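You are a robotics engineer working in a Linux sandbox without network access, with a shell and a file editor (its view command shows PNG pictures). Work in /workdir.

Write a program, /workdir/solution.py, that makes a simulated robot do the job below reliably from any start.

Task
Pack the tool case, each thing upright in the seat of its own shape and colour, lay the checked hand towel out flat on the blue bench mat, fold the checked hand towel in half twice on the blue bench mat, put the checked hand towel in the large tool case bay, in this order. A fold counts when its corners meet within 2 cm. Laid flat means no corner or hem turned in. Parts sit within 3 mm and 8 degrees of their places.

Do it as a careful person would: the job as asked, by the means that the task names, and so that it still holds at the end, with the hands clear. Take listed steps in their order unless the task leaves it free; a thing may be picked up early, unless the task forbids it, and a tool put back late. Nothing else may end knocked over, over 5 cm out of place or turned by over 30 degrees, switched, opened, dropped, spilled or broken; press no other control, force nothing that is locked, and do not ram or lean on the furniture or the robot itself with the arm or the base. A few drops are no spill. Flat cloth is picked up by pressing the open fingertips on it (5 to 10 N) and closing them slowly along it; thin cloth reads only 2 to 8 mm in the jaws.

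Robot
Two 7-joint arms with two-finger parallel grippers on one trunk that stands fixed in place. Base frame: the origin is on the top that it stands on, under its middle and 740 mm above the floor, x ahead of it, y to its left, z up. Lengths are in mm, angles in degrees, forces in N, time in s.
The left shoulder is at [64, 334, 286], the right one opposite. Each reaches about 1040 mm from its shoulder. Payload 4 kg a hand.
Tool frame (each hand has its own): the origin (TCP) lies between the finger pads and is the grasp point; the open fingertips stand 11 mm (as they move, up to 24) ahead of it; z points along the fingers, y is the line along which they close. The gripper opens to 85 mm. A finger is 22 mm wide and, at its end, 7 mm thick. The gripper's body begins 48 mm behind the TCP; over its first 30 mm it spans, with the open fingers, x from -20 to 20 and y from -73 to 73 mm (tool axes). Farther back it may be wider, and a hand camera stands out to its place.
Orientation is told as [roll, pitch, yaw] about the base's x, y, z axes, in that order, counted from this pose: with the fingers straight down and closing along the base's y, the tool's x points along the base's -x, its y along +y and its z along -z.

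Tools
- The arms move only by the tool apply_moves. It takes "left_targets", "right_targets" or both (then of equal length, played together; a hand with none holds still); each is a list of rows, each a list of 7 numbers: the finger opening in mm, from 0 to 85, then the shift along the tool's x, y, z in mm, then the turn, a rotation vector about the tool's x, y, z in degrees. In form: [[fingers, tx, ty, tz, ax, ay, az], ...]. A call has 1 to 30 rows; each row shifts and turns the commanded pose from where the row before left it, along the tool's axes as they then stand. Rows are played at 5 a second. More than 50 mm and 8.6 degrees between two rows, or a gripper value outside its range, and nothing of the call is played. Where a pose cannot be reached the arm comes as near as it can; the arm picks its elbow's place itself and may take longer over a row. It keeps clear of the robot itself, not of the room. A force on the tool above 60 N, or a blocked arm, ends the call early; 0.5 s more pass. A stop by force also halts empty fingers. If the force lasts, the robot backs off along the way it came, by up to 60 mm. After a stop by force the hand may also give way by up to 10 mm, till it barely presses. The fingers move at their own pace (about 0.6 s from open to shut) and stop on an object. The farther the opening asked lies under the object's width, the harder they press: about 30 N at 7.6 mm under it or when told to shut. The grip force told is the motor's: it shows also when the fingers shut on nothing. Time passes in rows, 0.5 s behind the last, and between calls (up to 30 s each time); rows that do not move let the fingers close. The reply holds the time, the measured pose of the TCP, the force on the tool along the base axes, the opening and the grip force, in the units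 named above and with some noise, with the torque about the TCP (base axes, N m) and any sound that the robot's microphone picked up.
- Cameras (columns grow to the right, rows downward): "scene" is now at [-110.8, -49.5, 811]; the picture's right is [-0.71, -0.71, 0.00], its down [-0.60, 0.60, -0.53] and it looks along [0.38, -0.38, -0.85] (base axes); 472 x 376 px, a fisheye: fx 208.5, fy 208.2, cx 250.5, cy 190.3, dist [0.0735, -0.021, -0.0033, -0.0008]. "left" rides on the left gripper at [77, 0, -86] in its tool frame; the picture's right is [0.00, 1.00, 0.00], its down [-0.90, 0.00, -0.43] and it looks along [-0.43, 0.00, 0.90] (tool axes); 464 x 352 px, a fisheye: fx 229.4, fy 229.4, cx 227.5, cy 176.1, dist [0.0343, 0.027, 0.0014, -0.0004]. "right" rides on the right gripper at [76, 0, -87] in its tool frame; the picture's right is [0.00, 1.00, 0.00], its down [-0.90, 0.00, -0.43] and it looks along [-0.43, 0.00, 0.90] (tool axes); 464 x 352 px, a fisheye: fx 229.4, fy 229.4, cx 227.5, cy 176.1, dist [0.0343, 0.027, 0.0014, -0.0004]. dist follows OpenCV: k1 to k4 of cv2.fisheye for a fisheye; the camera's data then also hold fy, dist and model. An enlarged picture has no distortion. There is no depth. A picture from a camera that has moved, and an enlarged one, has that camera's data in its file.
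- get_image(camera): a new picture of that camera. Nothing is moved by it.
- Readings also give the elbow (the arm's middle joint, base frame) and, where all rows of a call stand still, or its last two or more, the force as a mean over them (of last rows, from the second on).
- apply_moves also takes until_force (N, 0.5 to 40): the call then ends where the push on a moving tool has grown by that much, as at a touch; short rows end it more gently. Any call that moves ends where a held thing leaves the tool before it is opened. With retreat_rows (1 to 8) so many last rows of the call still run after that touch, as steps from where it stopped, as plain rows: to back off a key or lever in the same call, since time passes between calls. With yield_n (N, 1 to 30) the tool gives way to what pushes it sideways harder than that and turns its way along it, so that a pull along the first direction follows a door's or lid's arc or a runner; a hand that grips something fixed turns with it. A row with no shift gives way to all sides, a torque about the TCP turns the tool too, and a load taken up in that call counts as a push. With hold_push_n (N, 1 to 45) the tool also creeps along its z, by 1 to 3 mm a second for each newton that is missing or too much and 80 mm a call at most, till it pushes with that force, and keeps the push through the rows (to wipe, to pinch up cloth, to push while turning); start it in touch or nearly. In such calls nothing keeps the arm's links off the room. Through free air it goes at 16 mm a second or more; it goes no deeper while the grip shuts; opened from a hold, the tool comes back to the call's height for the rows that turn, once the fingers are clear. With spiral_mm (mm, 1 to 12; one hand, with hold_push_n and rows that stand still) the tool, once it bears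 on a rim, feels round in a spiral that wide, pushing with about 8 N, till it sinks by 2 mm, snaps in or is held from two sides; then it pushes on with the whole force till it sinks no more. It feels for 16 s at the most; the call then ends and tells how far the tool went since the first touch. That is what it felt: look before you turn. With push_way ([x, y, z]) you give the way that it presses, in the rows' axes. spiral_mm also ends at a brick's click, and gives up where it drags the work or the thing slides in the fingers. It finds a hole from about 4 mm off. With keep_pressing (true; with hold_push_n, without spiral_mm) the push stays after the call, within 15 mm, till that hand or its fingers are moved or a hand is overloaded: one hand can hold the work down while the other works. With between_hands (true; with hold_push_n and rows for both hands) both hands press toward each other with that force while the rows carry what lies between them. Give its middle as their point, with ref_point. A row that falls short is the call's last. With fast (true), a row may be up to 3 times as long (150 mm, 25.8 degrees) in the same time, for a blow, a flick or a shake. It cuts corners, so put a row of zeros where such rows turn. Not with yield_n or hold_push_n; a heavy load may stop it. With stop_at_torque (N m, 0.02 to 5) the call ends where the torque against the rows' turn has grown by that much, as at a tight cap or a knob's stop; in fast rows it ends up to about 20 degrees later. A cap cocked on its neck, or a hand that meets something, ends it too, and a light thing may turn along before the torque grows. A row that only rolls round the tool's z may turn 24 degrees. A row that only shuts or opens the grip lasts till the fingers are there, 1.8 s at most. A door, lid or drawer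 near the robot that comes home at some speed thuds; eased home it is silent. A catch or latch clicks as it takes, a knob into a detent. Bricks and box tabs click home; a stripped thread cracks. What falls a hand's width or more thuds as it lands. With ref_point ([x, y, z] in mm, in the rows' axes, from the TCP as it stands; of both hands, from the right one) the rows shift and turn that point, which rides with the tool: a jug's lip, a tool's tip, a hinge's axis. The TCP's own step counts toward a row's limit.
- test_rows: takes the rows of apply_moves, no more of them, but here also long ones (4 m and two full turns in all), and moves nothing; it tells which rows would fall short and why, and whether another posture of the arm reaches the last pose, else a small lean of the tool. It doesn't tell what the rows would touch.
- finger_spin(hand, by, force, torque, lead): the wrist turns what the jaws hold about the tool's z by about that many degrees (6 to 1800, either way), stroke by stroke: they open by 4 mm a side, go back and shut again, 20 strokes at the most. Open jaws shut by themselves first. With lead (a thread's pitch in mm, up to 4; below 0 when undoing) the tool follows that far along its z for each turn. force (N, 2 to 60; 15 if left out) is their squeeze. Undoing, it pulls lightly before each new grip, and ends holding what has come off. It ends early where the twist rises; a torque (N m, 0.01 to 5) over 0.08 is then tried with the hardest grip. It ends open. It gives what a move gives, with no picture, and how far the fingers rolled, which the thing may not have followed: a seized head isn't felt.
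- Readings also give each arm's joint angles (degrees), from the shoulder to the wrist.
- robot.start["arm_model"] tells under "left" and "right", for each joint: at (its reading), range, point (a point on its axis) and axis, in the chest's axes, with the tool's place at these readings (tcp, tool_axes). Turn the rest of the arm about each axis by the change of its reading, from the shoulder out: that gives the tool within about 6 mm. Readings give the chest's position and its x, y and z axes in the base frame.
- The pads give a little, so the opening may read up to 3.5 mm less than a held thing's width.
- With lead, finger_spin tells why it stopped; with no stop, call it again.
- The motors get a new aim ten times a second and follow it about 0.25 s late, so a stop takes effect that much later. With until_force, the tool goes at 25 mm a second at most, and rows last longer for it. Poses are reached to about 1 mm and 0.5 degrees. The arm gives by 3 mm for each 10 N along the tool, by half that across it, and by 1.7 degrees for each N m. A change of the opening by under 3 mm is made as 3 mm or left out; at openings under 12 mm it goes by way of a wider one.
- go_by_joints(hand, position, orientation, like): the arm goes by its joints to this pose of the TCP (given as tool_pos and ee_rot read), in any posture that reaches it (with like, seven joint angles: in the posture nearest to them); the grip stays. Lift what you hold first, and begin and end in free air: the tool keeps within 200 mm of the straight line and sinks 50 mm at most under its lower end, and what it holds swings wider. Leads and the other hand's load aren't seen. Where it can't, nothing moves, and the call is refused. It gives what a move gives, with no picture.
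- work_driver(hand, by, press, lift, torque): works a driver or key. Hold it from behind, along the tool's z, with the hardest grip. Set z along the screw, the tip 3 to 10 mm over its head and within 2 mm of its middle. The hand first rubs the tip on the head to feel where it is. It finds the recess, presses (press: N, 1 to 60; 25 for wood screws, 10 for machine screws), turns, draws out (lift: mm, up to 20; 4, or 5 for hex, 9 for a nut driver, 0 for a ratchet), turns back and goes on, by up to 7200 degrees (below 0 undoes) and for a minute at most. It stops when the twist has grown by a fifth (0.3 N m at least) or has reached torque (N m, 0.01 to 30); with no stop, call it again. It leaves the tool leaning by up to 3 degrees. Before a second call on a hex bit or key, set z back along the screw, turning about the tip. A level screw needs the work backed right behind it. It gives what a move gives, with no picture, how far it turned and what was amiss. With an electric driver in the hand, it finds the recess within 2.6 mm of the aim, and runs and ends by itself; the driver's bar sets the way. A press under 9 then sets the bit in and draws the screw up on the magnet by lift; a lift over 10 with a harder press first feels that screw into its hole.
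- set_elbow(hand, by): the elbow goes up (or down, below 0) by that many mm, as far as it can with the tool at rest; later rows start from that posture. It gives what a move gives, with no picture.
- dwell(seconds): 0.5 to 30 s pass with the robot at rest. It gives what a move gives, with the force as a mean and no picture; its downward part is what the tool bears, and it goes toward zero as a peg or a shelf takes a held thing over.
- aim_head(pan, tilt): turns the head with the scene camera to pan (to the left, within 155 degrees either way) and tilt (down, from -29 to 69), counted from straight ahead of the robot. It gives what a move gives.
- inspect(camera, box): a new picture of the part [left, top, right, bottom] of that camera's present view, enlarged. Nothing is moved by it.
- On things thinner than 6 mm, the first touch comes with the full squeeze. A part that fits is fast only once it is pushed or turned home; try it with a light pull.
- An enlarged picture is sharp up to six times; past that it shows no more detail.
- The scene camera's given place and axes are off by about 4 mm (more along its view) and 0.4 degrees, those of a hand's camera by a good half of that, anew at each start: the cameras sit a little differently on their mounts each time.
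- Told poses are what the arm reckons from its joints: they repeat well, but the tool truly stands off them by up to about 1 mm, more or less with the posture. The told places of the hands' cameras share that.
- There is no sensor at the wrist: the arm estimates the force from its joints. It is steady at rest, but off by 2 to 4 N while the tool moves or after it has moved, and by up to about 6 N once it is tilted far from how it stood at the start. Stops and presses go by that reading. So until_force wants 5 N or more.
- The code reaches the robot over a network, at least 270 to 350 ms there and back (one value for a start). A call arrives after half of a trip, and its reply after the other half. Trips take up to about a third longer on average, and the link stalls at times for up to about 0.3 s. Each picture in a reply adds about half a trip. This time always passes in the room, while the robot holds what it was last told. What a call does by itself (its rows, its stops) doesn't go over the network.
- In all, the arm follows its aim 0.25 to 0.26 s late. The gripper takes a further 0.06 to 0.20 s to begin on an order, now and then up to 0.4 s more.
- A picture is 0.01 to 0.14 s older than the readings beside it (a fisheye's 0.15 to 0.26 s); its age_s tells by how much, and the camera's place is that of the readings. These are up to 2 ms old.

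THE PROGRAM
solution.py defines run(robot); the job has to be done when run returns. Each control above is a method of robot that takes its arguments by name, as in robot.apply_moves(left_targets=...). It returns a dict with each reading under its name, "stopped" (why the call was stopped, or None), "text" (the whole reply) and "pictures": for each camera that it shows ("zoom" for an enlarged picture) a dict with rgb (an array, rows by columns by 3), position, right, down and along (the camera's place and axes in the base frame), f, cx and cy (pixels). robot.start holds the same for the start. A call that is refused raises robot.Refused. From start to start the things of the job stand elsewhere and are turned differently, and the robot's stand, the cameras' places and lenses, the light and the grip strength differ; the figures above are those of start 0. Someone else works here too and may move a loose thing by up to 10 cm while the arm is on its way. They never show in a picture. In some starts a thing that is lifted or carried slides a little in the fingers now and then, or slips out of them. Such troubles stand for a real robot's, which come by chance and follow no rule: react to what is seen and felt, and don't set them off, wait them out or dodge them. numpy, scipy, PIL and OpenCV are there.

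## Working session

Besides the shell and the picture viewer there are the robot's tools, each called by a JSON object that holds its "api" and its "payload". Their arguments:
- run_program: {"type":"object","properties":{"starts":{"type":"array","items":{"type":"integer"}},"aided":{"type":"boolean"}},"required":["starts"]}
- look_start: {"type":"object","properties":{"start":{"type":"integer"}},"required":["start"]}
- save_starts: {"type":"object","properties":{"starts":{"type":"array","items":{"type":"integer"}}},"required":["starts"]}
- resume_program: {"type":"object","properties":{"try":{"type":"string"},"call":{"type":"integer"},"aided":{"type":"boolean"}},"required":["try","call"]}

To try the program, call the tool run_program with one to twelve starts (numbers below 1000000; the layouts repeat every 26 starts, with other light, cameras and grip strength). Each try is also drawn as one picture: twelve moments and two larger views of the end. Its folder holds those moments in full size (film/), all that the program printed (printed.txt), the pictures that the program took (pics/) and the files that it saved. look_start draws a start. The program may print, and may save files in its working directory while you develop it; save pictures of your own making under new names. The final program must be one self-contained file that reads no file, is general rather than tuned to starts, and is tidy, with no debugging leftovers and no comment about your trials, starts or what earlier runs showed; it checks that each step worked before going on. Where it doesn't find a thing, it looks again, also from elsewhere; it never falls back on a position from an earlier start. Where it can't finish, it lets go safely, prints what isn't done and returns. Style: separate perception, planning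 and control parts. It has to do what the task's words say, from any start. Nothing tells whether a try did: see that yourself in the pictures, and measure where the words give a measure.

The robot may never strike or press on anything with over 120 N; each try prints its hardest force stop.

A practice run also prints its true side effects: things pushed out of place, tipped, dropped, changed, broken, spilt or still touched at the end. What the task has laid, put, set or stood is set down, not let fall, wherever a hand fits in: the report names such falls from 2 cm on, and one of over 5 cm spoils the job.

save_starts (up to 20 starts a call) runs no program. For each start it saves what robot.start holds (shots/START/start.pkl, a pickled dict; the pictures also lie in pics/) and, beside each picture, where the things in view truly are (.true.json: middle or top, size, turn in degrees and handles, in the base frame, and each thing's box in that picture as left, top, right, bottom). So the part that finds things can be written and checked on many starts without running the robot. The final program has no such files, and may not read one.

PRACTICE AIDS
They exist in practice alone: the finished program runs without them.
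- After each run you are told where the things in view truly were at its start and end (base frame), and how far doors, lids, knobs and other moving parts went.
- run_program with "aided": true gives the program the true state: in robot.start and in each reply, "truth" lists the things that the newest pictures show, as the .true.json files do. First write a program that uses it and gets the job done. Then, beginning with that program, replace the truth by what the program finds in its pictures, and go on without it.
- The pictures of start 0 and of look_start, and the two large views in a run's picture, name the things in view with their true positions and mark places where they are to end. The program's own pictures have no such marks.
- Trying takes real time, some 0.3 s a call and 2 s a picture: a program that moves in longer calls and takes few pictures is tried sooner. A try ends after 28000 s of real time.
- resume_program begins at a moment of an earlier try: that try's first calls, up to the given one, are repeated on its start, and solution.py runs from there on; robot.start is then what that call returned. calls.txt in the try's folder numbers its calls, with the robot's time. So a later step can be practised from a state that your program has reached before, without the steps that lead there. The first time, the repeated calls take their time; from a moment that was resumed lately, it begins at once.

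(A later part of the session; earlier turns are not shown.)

View /workdir/view/a.png

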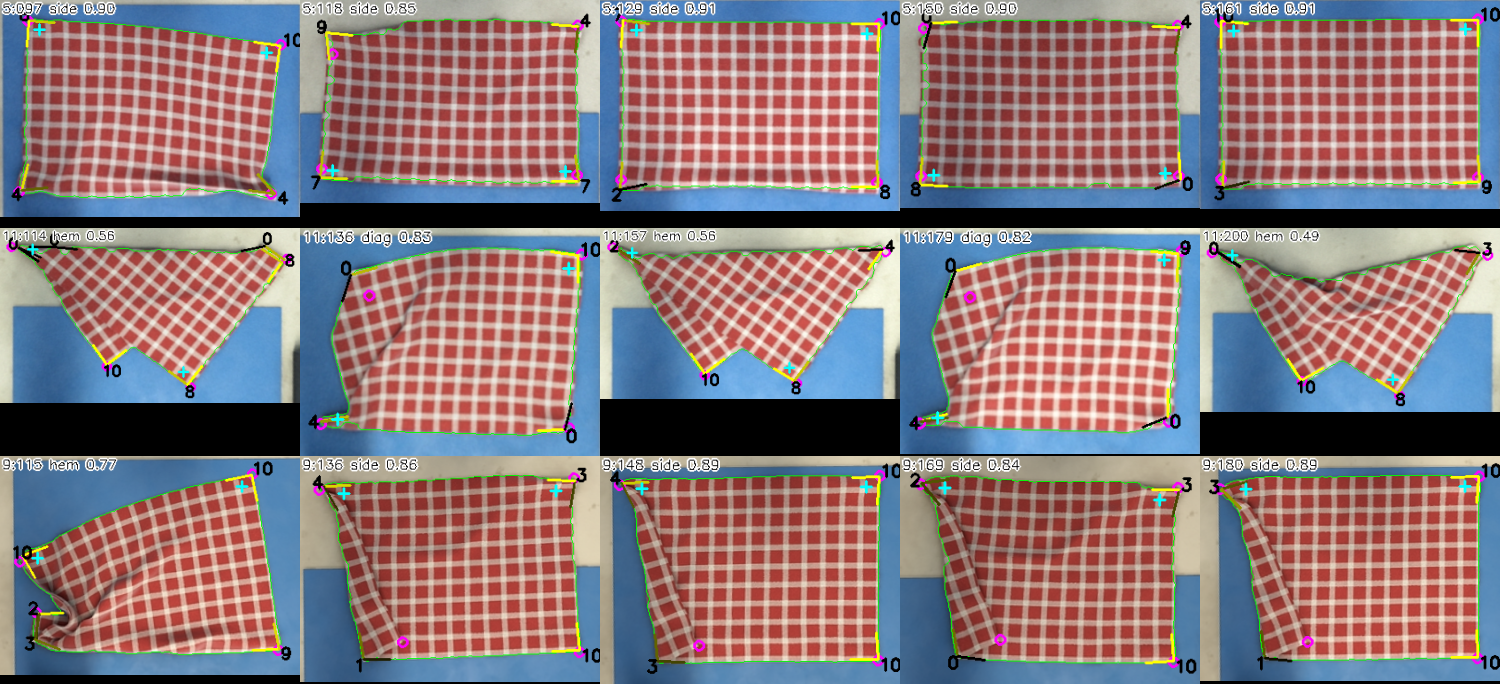

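```bash
cd /workdir; wc -l src/*.py; cat src/f_towel_plan.py
```

```text
  184 src/a_base.py
  192 src/b_see.py
  240 src/c_things.py
  166 src/d_towel_see.py
  176 src/e_plan.py
  235 src/f_towel_plan.py
  151 src/g_control.py
  307 src/h_pack.py
  213 src/i_towel.py
   47 src/j_fold.py
   39 src/k_towel_job.py
 1950 total


# =============================================================================
# Planning: where to pinch the towel, and how to lay it
# =============================================================================

PINCH_OPENING, PINCH_DEPTH = 40.0, 15.5
FLAT_OFFSET = 14.0  # from the mat's middle, away from the right arm, so that the left one reaches the near hem


@dataclass(eq=False)
class Pinch:
    """A place to gather the cloth, the way that the gathered ridge runs, and the tip that it goes by."""
    at: np.ndarray
    ridge: float
    tip: Tip = None
    opening: float = PINCH_OPENING


@dataclass(eq=False)
class Hold:
    """One or two pinches to hang the towel from; body is the way in which it lies from them."""
    name: str
    pinches: list
    body: np.ndarray
    worth: float


PINCH_PLACES = ((20.0, PINCH_DEPTH), (26.0, 30.0), (40.0, PINCH_DEPTH), (45.0, 32.0))


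def corner_pinch(cloth, tip, attempt):
    """A pinch beside a corner, or across it where it is folded to a narrow point."""
    if tip.angle < 62:
        return Pinch(tip.at + (25 + 12 * (attempt % 3)) * tip.inward, heading(tip.inward), tip)
    along = tip.sides[np.argmax(tip.hems)]
    return hem_pinch(cloth, tip, along, turned(along, 90) * np.sign(tip.inward @ turned(along, 90)), attempt)


def hem_pinch(cloth, tip, along, body, attempt, beyond=0.0):
    """A pinch on a hem near a tip: at first with the outer finger just off the cloth, then at other places."""
    inset, depth = PINCH_PLACES[attempt % len(PINCH_PLACES)]
    depths = np.arange(-25.0, 30.0)
    line = tip.at + (inset + beyond) * along + np.outer(depths, body)
    on = cloth.covers(line)
    return Pinch(line[np.argmax(on) if on.any() else 25] + depth * body, heading(along), tip)


def holds(cloth, mat, missed=(), done=()):
    """The ways to pick the towel up that should open it further, the most promising first.

    missed lists the places at which pinches have come to nothing, done the names of the holds made so far.
    """
    def misses(*tips):
        return sum(norm(tip.at - place) < 30 for tip in tips for place in missed)

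    def repeats(name):
        return next((count for count, other in enumerate(reversed(done)) if other != name), len(done))

    found = []
    for a, b in cloth.long_sides():
        way, turned_in = unit(heading(b.at - a.at)), [cloth.turned_in(tip.at) for tip in (a, b)]
        pinches = [hem_pinch(cloth, tip, sign * way, turned(way, 90), misses(tip), 1.4 * max(0.0, missing - 8))
                   for tip, sign, missing in zip((a, b), (1, -1), turned_in)]
        worth = 5 + cloth.neatness(a, b) - 0.5 * way[0] * (1 if cloth.lies_on(mat) else -1)
        worth -= misses(a, b) + 0.5 * repeats("side")
        found.append(Hold("side", pinches, turned(way, 90), worth))
    for a, b in permutations(cloth.tips, 2):
        gap, way = norm(b.at - a.at), unit(heading(b.at - a.at))
        side = np.argmax(a.sides @ way)
        body = turned(way, 90) * np.sign(a.sides[1 - side] @ turned(way, 90))
        if -45 < gap - TOWEL_LENGTH < 18 and a.sides[side] @ way > 0.9 and a.sure >= b.sure:
            hem = cloth.hem_between(a.at, b.at, body)
            if max(a.sure, 0.2) * hem > 0.15:
                pinches = [hem_pinch(cloth, a, way, body, misses(a)), hem_pinch(cloth, b, -way, body, misses(b))]
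                worth = 0.5 + a.sure + hem + b.sure + 1.2 * ramp(b.angle, 118, 95)
                found.append(Hold("hem", pinches, body, worth - misses(a, b) - 0.5 * repeats("hem")))
        if gap > TOWEL_LENGTH + 15 and way[0] > 0:
            pinches = [corner_pinch(cloth, tip, misses(tip)) for tip in (a, b)]
            worth = 1.5 + ramp(gap, TOWEL_LENGTH, TOWEL_DIAGONAL) + (a.sure + b.sure) / 4
            found.append(Hold("diagonal", pinches, turned(way, -90), worth - 0.5 * misses(a, b) - 0.6 * repeats("diagonal")))
    for tip in cloth.tips:
        worth = tip.sure + norm(tip.at - cloth.middle) / 500 + 0.2 * ramp(tip.angle, 120, 70) - 0.3 * misses(tip)
        held_last = repeats("corner") and tip.at[0] < cloth.outline[:, 0].min() + 40
        pinch = corner_pinch(cloth, tip, misses(tip) + repeats("corner") // 2)
        found.append(Hold("corner", [pinch], tip.inward, worth - 0.6 * held_last))
    found += [Hold("heap", [Pinch(cloth.middle, ridge, opening=60.0)], ALONG, -1.0) for ridge in (0, 90)]
    return sorted(found, key=lambda hold: -hold.worth)


@dataclass(eq=False)
class Laying:
    """Hanging cloth is let down along a slope, so that it trails flat behind the hands.

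    drag is how far its free end is drawn along, brush how far it is first brushed along on a gentler
    slope, lead how far the wrists then lean ahead, and low how high the fingertips stay at the end.
    """
    trailing: np.ndarray
    hang: float
    drag: float
    brush: float = 0.0
    lead: float = 0.0
    low: float = 4.0
    clear: float = 25.0

    def path(self, start, end):
        """Three poses up from a pinch, till the cloth hangs free, and five down to the end."""
        def before_end(distance, height, lead=0.0):
            point = end.tips()
            return Pose.by_tips(point[:2] + distance * self.trailing, point[2] + height, end.psi,
                                end.lean + lead * self.trailing)

        start, touch = start.but(grip=0), self.hang + self.drag
        top = before_end(touch + 20, self.hang + self.clear)
        return [start.shifted(z=20), start.but(at=(start.at + top.at) / 2).but(z=0.85 * top.at[2] - 20), top,
                before_end(touch + 20, self.hang + 0.4 * self.clear), before_end(touch, self.hang),
                before_end(touch - self.brush, self.hang - self.brush / 4, self.lead / 2),
                before_end(18, 16 + self.low, self.lead), before_end(0, self.low, self.lead)]


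def spreading(hold, mat):
    """Where a hold's pinches are set down, and how.

    Beside the right arm there is no room to begin, so what trails toward it ends beyond the mat.
    """
    if len(hold.pinches) == 1:
        return [mat.outward([-230, 32])], Laying(unit(12.0), TOWEL_DIAGONAL, 90.0)
    span = hold.pinches[1].at - hold.pinches[0].at
    if hold.name == "diagonal":
        row, laying = 258, Laying(-ACROSS, 238.0, 25.0)
    elif hold.body @ turned(span, 90) > 0:
        row, laying = FLAT_OFFSET - TOWEL_WIDTH / 2 + 24, Laying(ACROSS, TOWEL_WIDTH - 14, 68.0, low=10.0)
    else:
        row, laying = 285, Laying(-ACROSS, TOWEL_WIDTH - 14, 35.0, low=10.0)
    return [mat.outward([side * norm(span) / 2, row]) for side in (-1, 1)], laying


def sliding(cloth, mat):
    """Where the hands press beside the near hem, and where to, to draw a spread towel onto the mat; or None."""
    for a, b in cloth.long_sides():
        yaw, slides = heading(b.at - a.at), {}
        for hand, tip, side in zip(HANDS, (a, b), (-1, 1)):
            inset = np.array([-side * 36.0, 20.0])
            corner = [side * norm(b.at - a.at) / 2, FLAT_OFFSET - TOWEL_WIDTH / 2]
            slides[hand] = (tip.at + turned(inset, yaw), mat.outward(corner + inset))
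        draw = min((start - end)[1] for start, end in slides.values())
        if abs(yaw) < 20 and draw > 30 and max(cloth.turned_in(tip.at) for tip in (a, b)) < 14:
            return slides
    return None


@dataclass(eq=False)
class EdgeHold:
    """A place on an edge of the cloth, and how a hand stands to it: the fingers' middle is depth inside."""
    edge: np.ndarray
    inward: np.ndarray
    depth: float
    psi: float
    opening: float
    lean: np.ndarray = (0.0, 0.0)

    def pose(self):
        dip = 11 * np.sin(np.radians(norm(np.array(self.lean))))
        return Pose.by_tips(self.edge + self.depth * self.inward, MAT.height + 2 + dip, self.psi, self.lean, self.opening)


FOLD_BIAS = 3.5  # the half that comes to lie below is given this much more, since it ends up short


def first_fold(cloth):
    """The towel is lifted by the middles of its short edges, so that its halves hang side by side."""
    corners = cloth.corners(ALONG)
    left, right = (corners[ends].mean(0) - FOLD_BIAS * ACROSS for ends in ([0, 3], [1, 2]))
    way = unit(heading(right - left))
    return {"left": EdgeHold(left, way, 11.0, heading(way) + 180, PINCH_OPENING),
            "right": EdgeHold(right, -way, 11.0, heading(way) + 180, PINCH_OPENING)}


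def first_laying(holds, mat):
    """The strip is laid with its fold on the far side."""
    half = norm(holds["right"].pose().at - holds["left"].pose().at) / 2
    ends = {hand: Pose.by_tips(mat.outward([side * half, 128]), MAT.height, 180.0) for hand, side in zip(HANDS, (-1, 1))}
    return ends, Laying(-ACROSS, (TOWEL_WIDTH - PINCH_OPENING) / 2, 60.0, 65.0, 30.0, 8.0)


def second_fold(cloth):
    """The strip is lifted by the middle of its hems; spine_hold tells the left hand's place."""
    corners = cloth.corners(ALONG)
    way = unit(heading(corners[1] - corners[0] + corners[2] - corners[3]))
    inward, middle = turned(way, 90), corners.mean(0) + FOLD_BIAS * way
    edge = middle + inward * ((corners[:2].mean(0) - middle) @ inward)
    return EdgeHold(edge, inward, 15.0, heading(way) + 270, STOW["o2"])


def spine_hold(hems):
    """The hold across the strip from its hems. The left wrist leans away, to leave the right hand room."""
    return replace(hems, depth=TOWEL_WIDTH / 2 - 14, lean=-30 * hems.inward)


def second_laying(apart, mat):
    """The packet is laid with its closed end toward the left arm."""
    left = mat.outward([-175, 130])
    ends = {"left": Pose.by_tips(left, MAT.height + 5, 270.0, -30 * ACROSS),
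            "right": Pose.by_tips(left - apart * ACROSS, MAT.height, 270.0)}
    return ends, Laying(ALONG, (TOWEL_LENGTH - STOW["o2"]) / 2, 55.0, 60.0, 30.0, 9.0, 15.0)


STOW = dict(push=20.0, o2=46.0, inset=56.0, opening=72.0, back=62.0, lead=0.0, low=12.0)


def packet_hold(cloth):
    """A deep hold on the closed end of the folded towel, with the outer finger just off it."""
    corners = cloth.corners(ALONG)
    inward = unit(heading(corners[1] - corners[0]))
    return EdgeHold(corners[0] + STOW["inset"] * turned(inward, 90), inward, STOW["opening"] / 2 - 5,
                    heading(inward) + 270, STOW["opening"], 4 * inward)


def into_bay(start, inward, case):
    """The way up and round to the bay, and the way down; the packet's open end is drawn in over the wall."""
    along = unit(wrap(case.body.yaw, 180))
    way, hang, back = turned(along, 90), 160.0, STOW["back"]
    middle = case.bay_middle() - (TOWEL_WIDTH / 4 - STOW["inset"]) * along

    def at_bay(distance, z, lean):
        return Pose.by_tips(middle + distance * way, z, heading(along) + 180, lean * way)

    def lifted(distance, z):
        return Pose.by_tips(start.tips()[:2] + distance * inward, z, start.psi)

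    return ([lifted(0, 25), lifted(50, 0.75 * hang), lifted(140, hang + 50),
             at_bay(-146, hang + 80, back / 2).shifted(*(-80 * along)), at_bay(-216, hang + 60, back),
             at_bay(-211, hang + 28, back)],
            [at_bay(-116, hang + 4, back), at_bay(-36, 80, 0.6 * back), at_bay(26, 28, max(0, -STOW["lead"])),
             at_bay(54, CASE_FLOOR + STOW["low"], -STOW["lead"])])
```

```bash
cd /workdir; cat src/i_towel.py src/j_fold.py src/k_towel_job.py
```

```text
# =============================================================================
# The job: spreading, folding and stowing the towel
# =============================================================================

class TowelHands:
    """Looks at the towel, pinches it and lets it go."""

    def __init__(self, bench):
        self.bench, self.arms = bench, bench.arms
        self.far_side = bench.mat.at[1] + MAT.width / 2 + 190

    def find(self):
        """Find the towel in a wide picture, from over the mat or from beside it."""
        mat = self.bench.mat
        for offset in ((230, 200), (60, 100), (230, -100), (400, 200), (-100, 200)):
            if self.bench.go_to_look(mat.outward(offset), 350):
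                cloth = Cloth.find(self.arms.wide_view("right"), mat.outward([100, 70]), 900, mat)
                if cloth and cloth.spread > 0.08:
                    return cloth.middle, 170.0
        raise Trouble("the towel is not to be seen")

    def look(self, middle=None, radius=280.0):
        """The whole towel from above, with the hands out of the way."""
        self.bench.park("left")
        for _ in range(4):
            if middle is None:
                middle, radius = self.find()
            psi, cloth = 270 if radius > 180 else 180, None
            spot = np.minimum(middle + 0.2 * radius * unit(psi), [np.inf, self.far_side - 110])
            if self.bench.go_to_look(spot, 340, psi):
                view = self.arms.close_view("right", middle, radius + 20)
                cloth = Cloth.find(view, middle, 2 * radius + 120, self.bench.mat)
            if cloth and cloth.whole:
                self.far_side = max(self.far_side, cloth.outline[:, 1].max() - 40)
                return cloth
            middle, radius = (cloth.middle, min(300.0, radius + 60)) if cloth else (None, None)
        raise Trouble("the towel can't be seen whole")

    def pinch_pose(self, pinch, flip=0):
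        z = self.bench.foot_at(pinch.at) + tip_reach(pinch.opening) + 2
        return Pose(at_height(pinch.at, z), pinch.ridge + flip, grip=pinch.opening)

    def has_room(self, pose):
        points = pose.at + np.vstack(hand_solids(pose.grip)) @ pose.axes().T
        things = self.bench.case.walls() + [self.bench.case.seat(kind) for kind in self.bench.case.layout]
        return max(points[:, 1].max(), pose.at[1] + 60) < self.far_side and clearance(pose, things) > 3

    def hover(self, poses):
        """The right hand goes first, since it stands over the towel."""
        arms = self.arms
        poses = {hand: arms.reach[hand].unwound(pose) for hand, pose in poses.items()}
        arms.go({"right": [poses["right"].backed(90)]})
        arms.raise_elbow("right")
        if "left" in poses:
            arms.tuck_left_elbow()
            arms.go({"left": [poses["left"].backed(90)]})
            arms.tuck_left_elbow()

    def correction(self, hand, pinch):
        """How far a pinch's tip lies from where it was seen before, by a look from close by."""
        tip = pinch.tip
        cloth = Cloth.find(self.arms.close_view(hand, tip.at, 75), tip.at, 200, self.bench.mat)
        shifts = [other.at - tip.at for other in cloth.tips if other.inward @ tip.inward > 0.7] if cloth else []
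        shift = min(shifts, key=norm, default=None)
        if shift is not None and norm(shift) < 22:
            return shift
        if cloth and cloth.covers(pinch.at[None])[0] and cloth.turned_in(pinch.at) < 40:
            return np.zeros(2)
        raise Trouble("it is not where it was")

    def sighted(self, hand, hold):
        """The hold, by its edge as the hand's camera sees it from close by."""
        cloth = Cloth.find(self.arms.close_view(hand, hold.edge, 60), hold.edge, 160, self.bench.mat, 6.0)
        depth = cloth.depth_to_edge(hold.edge, hold.inward) if cloth else None
        if depth is None or abs(depth) > 15:
            raise Trouble("its edge is not where it was")
        return replace(hold, edge=hold.edge + depth * hold.inward)

    def touch(self, poses):
        """Bring the open fingertips down on the cloth."""
        poses = {hand: self.arms.reach[hand].unwound(pose) for hand, pose in poses.items()}
        self.arms.go({hand: [pose.shifted(z=22)] for hand, pose in poses.items()})
        self.arms.move({hand: [pose.shifted(z=-1)] for hand, pose in poses.items()}, 5.0, until_force=10)

    def pinch(self, poses):
        """Press lightly and close along the cloth, which takes up one layer or an edge."""
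        arms = self.arms
        self.touch(poses)
        arms.move({hand: [arms.pose(hand)] * 4 + [arms.pose(hand).but(grip=0)] * 3 for hand in poses}, hold_push_n=7)
        self.still_holding(poses)

    def press(self, poses, push):
        """Pin the cloth under the open fingertips."""
        self.touch(poses)
        self.arms.move({hand: [self.arms.pose(hand)] * 4 for hand in poses}, hold_push_n=push, keep_pressing=True)

    def gather(self, hand, push, inward=np.zeros(2)):
        """Close the pressed fingers slowly; the finger that stands inward stays there."""
        pose = self.arms.pose(hand)
        rows = [pose.backed(tip_reach(grip) - tip_reach(pose.grip)).shifted(*(inward * (pose.grip - grip) / 2)).but(grip=grip)
                for grip in np.linspace(pose.grip, 12, int(pose.grip / 5) - 1)]
        self.arms.move({hand: [pose] * 3 + rows + [rows[-1].but(grip=0)] * 3}, hold_push_n=push)
        self.still_holding([hand])

    def still_holding(self, hands):
        if any(self.arms.width(hand) < 1.5 for hand in hands):
            raise Trouble("the fingers hold no cloth")

    def in_reach(self, hand, path):
        return [self.arms.reach[hand].eased(pose, 12.0) for pose in path]

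    def carry(self, paths, step):
        self.arms.go({hand: self.in_reach(hand, path) for hand, path in paths.items()}, step)
        self.still_holding(paths)

    def lay(self, ends, laying, step=20.0):
        """Lift what is pinched, lay it down, and let it go."""
        paths = {hand: laying.path(self.arms.pose(hand), end) for hand, end in ends.items()}
        self.carry({hand: path[:3] for hand, path in paths.items()}, step)
        self.arms.rest()
        self.carry({hand: path[3:6] for hand, path in paths.items()}, 14.0)
        self.carry({hand: path[6:] for hand, path in paths.items()}, step)
        self.release(ends)

    def release(self, hands):
        """Open and withdraw; a leaning hand keeps its lower finger still, then draws it from under the cloth."""
        opening, leaving = {}, {}
        for hand in hands:
            pose = self.arms.pose(hand)
            _, across, along = pose.axes().T
            upper = across * np.clip(2.5 * across[2], -1, 1)
            opening[hand] = [pose.shifted(*(upper * grip / 2)).but(grip=grip) for grip in (17.0, 34.0, 34.0)]
            clear = opening[hand][-1].shifted(*(-35 * upper[:2] - 12 * along[:2]), 35 - 20 * norm(upper))
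            leaving[hand] = [clear, clear.but(z=max(clear.at[2], 130))]
        self.arms.move(opening)
        for _ in range(2):
            if self.arms.move(leaving, 22.0):
                break

    def give_up(self):
        """Set down on the mat whatever is still held, and open the hands."""
        arms, mat = self.arms, self.bench.mat
        shut = {hand: arms.pose(hand) for hand in HANDS if arms.grip[hand] == 0}
        if any(arms.width(hand) > 1.5 and pose.at[2] > 60 for hand, pose in shut.items()):
            middle = np.mean([pose.at[:2] for pose in shut.values()], 0)
            shift = mat.outward([0, 60]) - middle
            arms.move({hand: [pose.shifted(z=40), pose.shifted(*shift, 40)] for hand, pose in shut.items()}, 25.0)
            arms.move({hand: self.in_reach(hand, [pose.shifted(*shift).but(z=50)]) for hand, pose in shut.items()}, 25.0)
        self.release([hand for hand in HANDS if hand in shut or arms.pose(hand).at[2] < 100] or ["right"])


class Spreader:
    """Opens the towel out by hanging it from its corners and laying it down again."""

    def __init__(self, hands):
        self.hands, self.bench, self.arms = hands, hands.bench, hands.arms
        self.missed, self.done = [], []

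    def run(self, cloth):
        """Move the towel once; tells where it should then lie."""
        slides = sliding(cloth, self.bench.mat)
        if slides:
            return self.slide(slides)
        hold, poses, ends, laying = self.plan(cloth)
        self.missed += [pinch.tip.at for pinch in hold.pinches if pinch.tip]
        self.hands.hover(poses)
        shifts = {hand: self.hands.correction(hand, pinch) if pinch.tip else np.zeros(2)
                  for hand, pinch in zip(poses, hold.pinches)}
        self.hands.pinch({hand: pose.shifted(*shifts[hand]) for hand, pose in poses.items()})
        self.hands.lay(ends, laying, 30.0)
        self.missed, self.done = [], self.done + [hold.name]
        return np.mean([end.at[:2] for end in ends.values()], 0) + laying.hang / 2 * laying.trailing

    def plan(self, cloth):
        """The most promising hold that the arms can make, with the hands' poses at its start and its end."""
        for hold in holds(cloth, self.bench.mat, self.missed, self.done):
            hold = replace(hold, pinches=sorted(hold.pinches, key=lambda pinch: pinch.at @ [1, -0.5]))
            places, laying = spreading(hold, self.bench.mat)
            turn = wrap(heading(laying.trailing) - heading(hold.body))
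            poses, ends, paths = {}, {}, {}
            for hand, pinch, place in zip(HANDS[-len(places):], hold.pinches, places):
                reach, options = self.arms.reach[hand], []
                for flip in (0, 180):
                    pose = reach.unwound(self.hands.pinch_pose(pinch, flip))
                    end = Pose.by_tips(place, MAT.height, pose.psi + turn)
                    path = self.hands.in_reach(hand, laying.path(pose, end))
                    winding = max(abs(reach.winding(step)) for step in path)
                    if arm_cost(reach, pose) < np.inf and winding < 168 and self.hands.has_room(pose):
                        options.append((max(arm_cost(reach, pose), winding / 100), pose, end, path))
                if options:
                    _, poses[hand], ends[hand], paths[hand] = min(options, key=lambda option: option[0])
            if len(poses) == len(places) and self.arms.can(
                    {hand: [poses[hand].but(z=110), poses[hand]] + paths[hand] for hand in poses}):
                return hold, poses, ends, laying
        raise Trouble("no hold on it is in reach")

    def slide(self, slides):
        """Draw the towel onto the mat under the fingertips; what is turned under at its far side rolls out."""
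        arms = self.arms
        poses = {hand: Pose.by_tips(start, MAT.height + 2, 180.0, grip=16.0) for hand, (start, _) in slides.items()}
        self.hands.hover(poses)
        self.hands.touch(poses)
        rows = {}
        for hand, (start, end) in slides.items():
            pose = arms.pose(hand)
            rows[hand] = [pose] * 3 + self.hands.in_reach(hand, [pose.shifted(*step) for step in np.linspace(0, end - start, 7)])
        arms.move(rows, 14.0, hold_push_n=6)
        for _ in range(2):
            if arms.move({hand: [arms.pose(hand).but(z=130)] for hand in slides}, 25.0):
                break
        return self.bench.mat.at


class Folder:
    """Folds the towel by lifting it along its middle, and stows it. Each step tells where it then lies."""

    def __init__(self, hands):
        self.hands, self.bench, self.arms = hands, hands.bench, hands.arms

    def fold_lengthwise(self, cloth):
        hands, holds = self.hands, first_fold(cloth)
        hands.hover({hand: hold.pose() for hand, hold in holds.items()})
        holds = {hand: hands.sighted(hand, hold) for hand, hold in holds.items()}
        hands.pinch({hand: hold.pose() for hand, hold in holds.items()})
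        return self.lay(*first_laying(holds, self.bench.mat))

    def fold_across(self, cloth):
        """The fold is raised at the spine first: only then do both layers rise between the fingers at the hems."""
        arms, hands, hems, rise = self.arms, self.hands, second_fold(cloth), 55.0
        hands.hover({"left": spine_hold(hems).pose().shifted(*(-35 * hems.inward), 10), "right": hems.pose()})
        hems = hands.sighted("right", hems)
        hands.press({"left": spine_hold(hems).pose(), "right": hems.pose()}, 11.0)
        apart = (arms.pose("left").tips() - arms.pose("right").tips())[:2] @ hems.inward
        hands.gather("left", 11.0)
        spine = arms.pose("left")
        inward = (np.sqrt(apart ** 2 - rise ** 2) - apart) * hems.inward
        hands.carry({"left": [spine.shifted(z=10), spine.shifted(*inward, rise)]}, 15.0)
        hands.gather("right", STOW["push"])
        hands.carry({"left": [spine.shifted(z=rise)], "right": [arms.pose("right").shifted(z=rise)]}, 15.0)
        if arms.width("right") < 3.5:
            raise Trouble("only one layer is in the fingers")
        return self.lay(*second_laying(apart, self.bench.mat))

    def lay(self, ends, laying):
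        self.hands.lay(ends, laying)
        return np.mean([end.tips()[:2] for end in ends.values()], 0) + 0.43 * laying.hang * laying.trailing

    def stow(self, cloth):
        hands, hold = self.hands, packet_hold(cloth)
        hands.hover({"right": hold.pose()})
        hold = hands.sighted("right", hold)
        hands.press({"right": hold.pose()}, 10.0)
        hands.gather("right", 10.0, hold.inward)
        way, down = into_bay(self.arms.pose("right"), hold.inward, self.bench.case)
        hands.carry({"right": way}, 20.0)
        hands.carry({"right": down}, 14.0)
        hands.release(["right"])
        return self.bench.case.bay_middle()


class TowelJob:
    """Takes the towel through its steps, and looks after each how far it has truly got."""

    STEPS = ("laid flat", "folded once", "folded twice", "put in the bay")

    def __init__(self, bench):
        self.bench, self.hands = bench, TowelHands(bench)
        self.spreader, self.folder = Spreader(self.hands), Folder(self.hands)
        self.done = 0

    def shows(self, cloth, steps):
        """Whether the towel looks as it should after so many steps."""
        mat = self.bench.mat
        if steps == 4:
            return self.bench.case.body.beyond(cloth.outline).max() < 0
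        if steps == 1:
            return cloth.lies_flat() and cloth.lies_on(mat)
        return cloth.lies_folded(TOWEL_LENGTH / (steps - 1), TOWEL_WIDTH / 2) and cloth.lies_on(mat)

    def step(self, cloth):
        """Do the next step; tells the middle and the radius of the place to look at then."""
        steps = (self.spreader.run, self.folder.fold_lengthwise, self.folder.fold_across, self.folder.stow)
        return steps[self.done](cloth), (280.0, 220.0, 140.0, 140.0)[self.done]

    def run(self):
        place, hoped = (), 1
        for _ in range(30):
            cloth = self.hands.look(*place)
            self.done = next((steps for steps in (hoped, self.done, 1) if steps and self.shows(cloth, steps)), 0)
            if self.done == len(self.STEPS):
                return
            try:
                place, hoped = self.step(cloth), self.done + 1
            except Trouble as trouble:
                print(f"towel, to be {self.STEPS[self.done]}: {trouble}")
                self.hands.give_up()
                place, hoped = (cloth.middle, 240.0), 1
```

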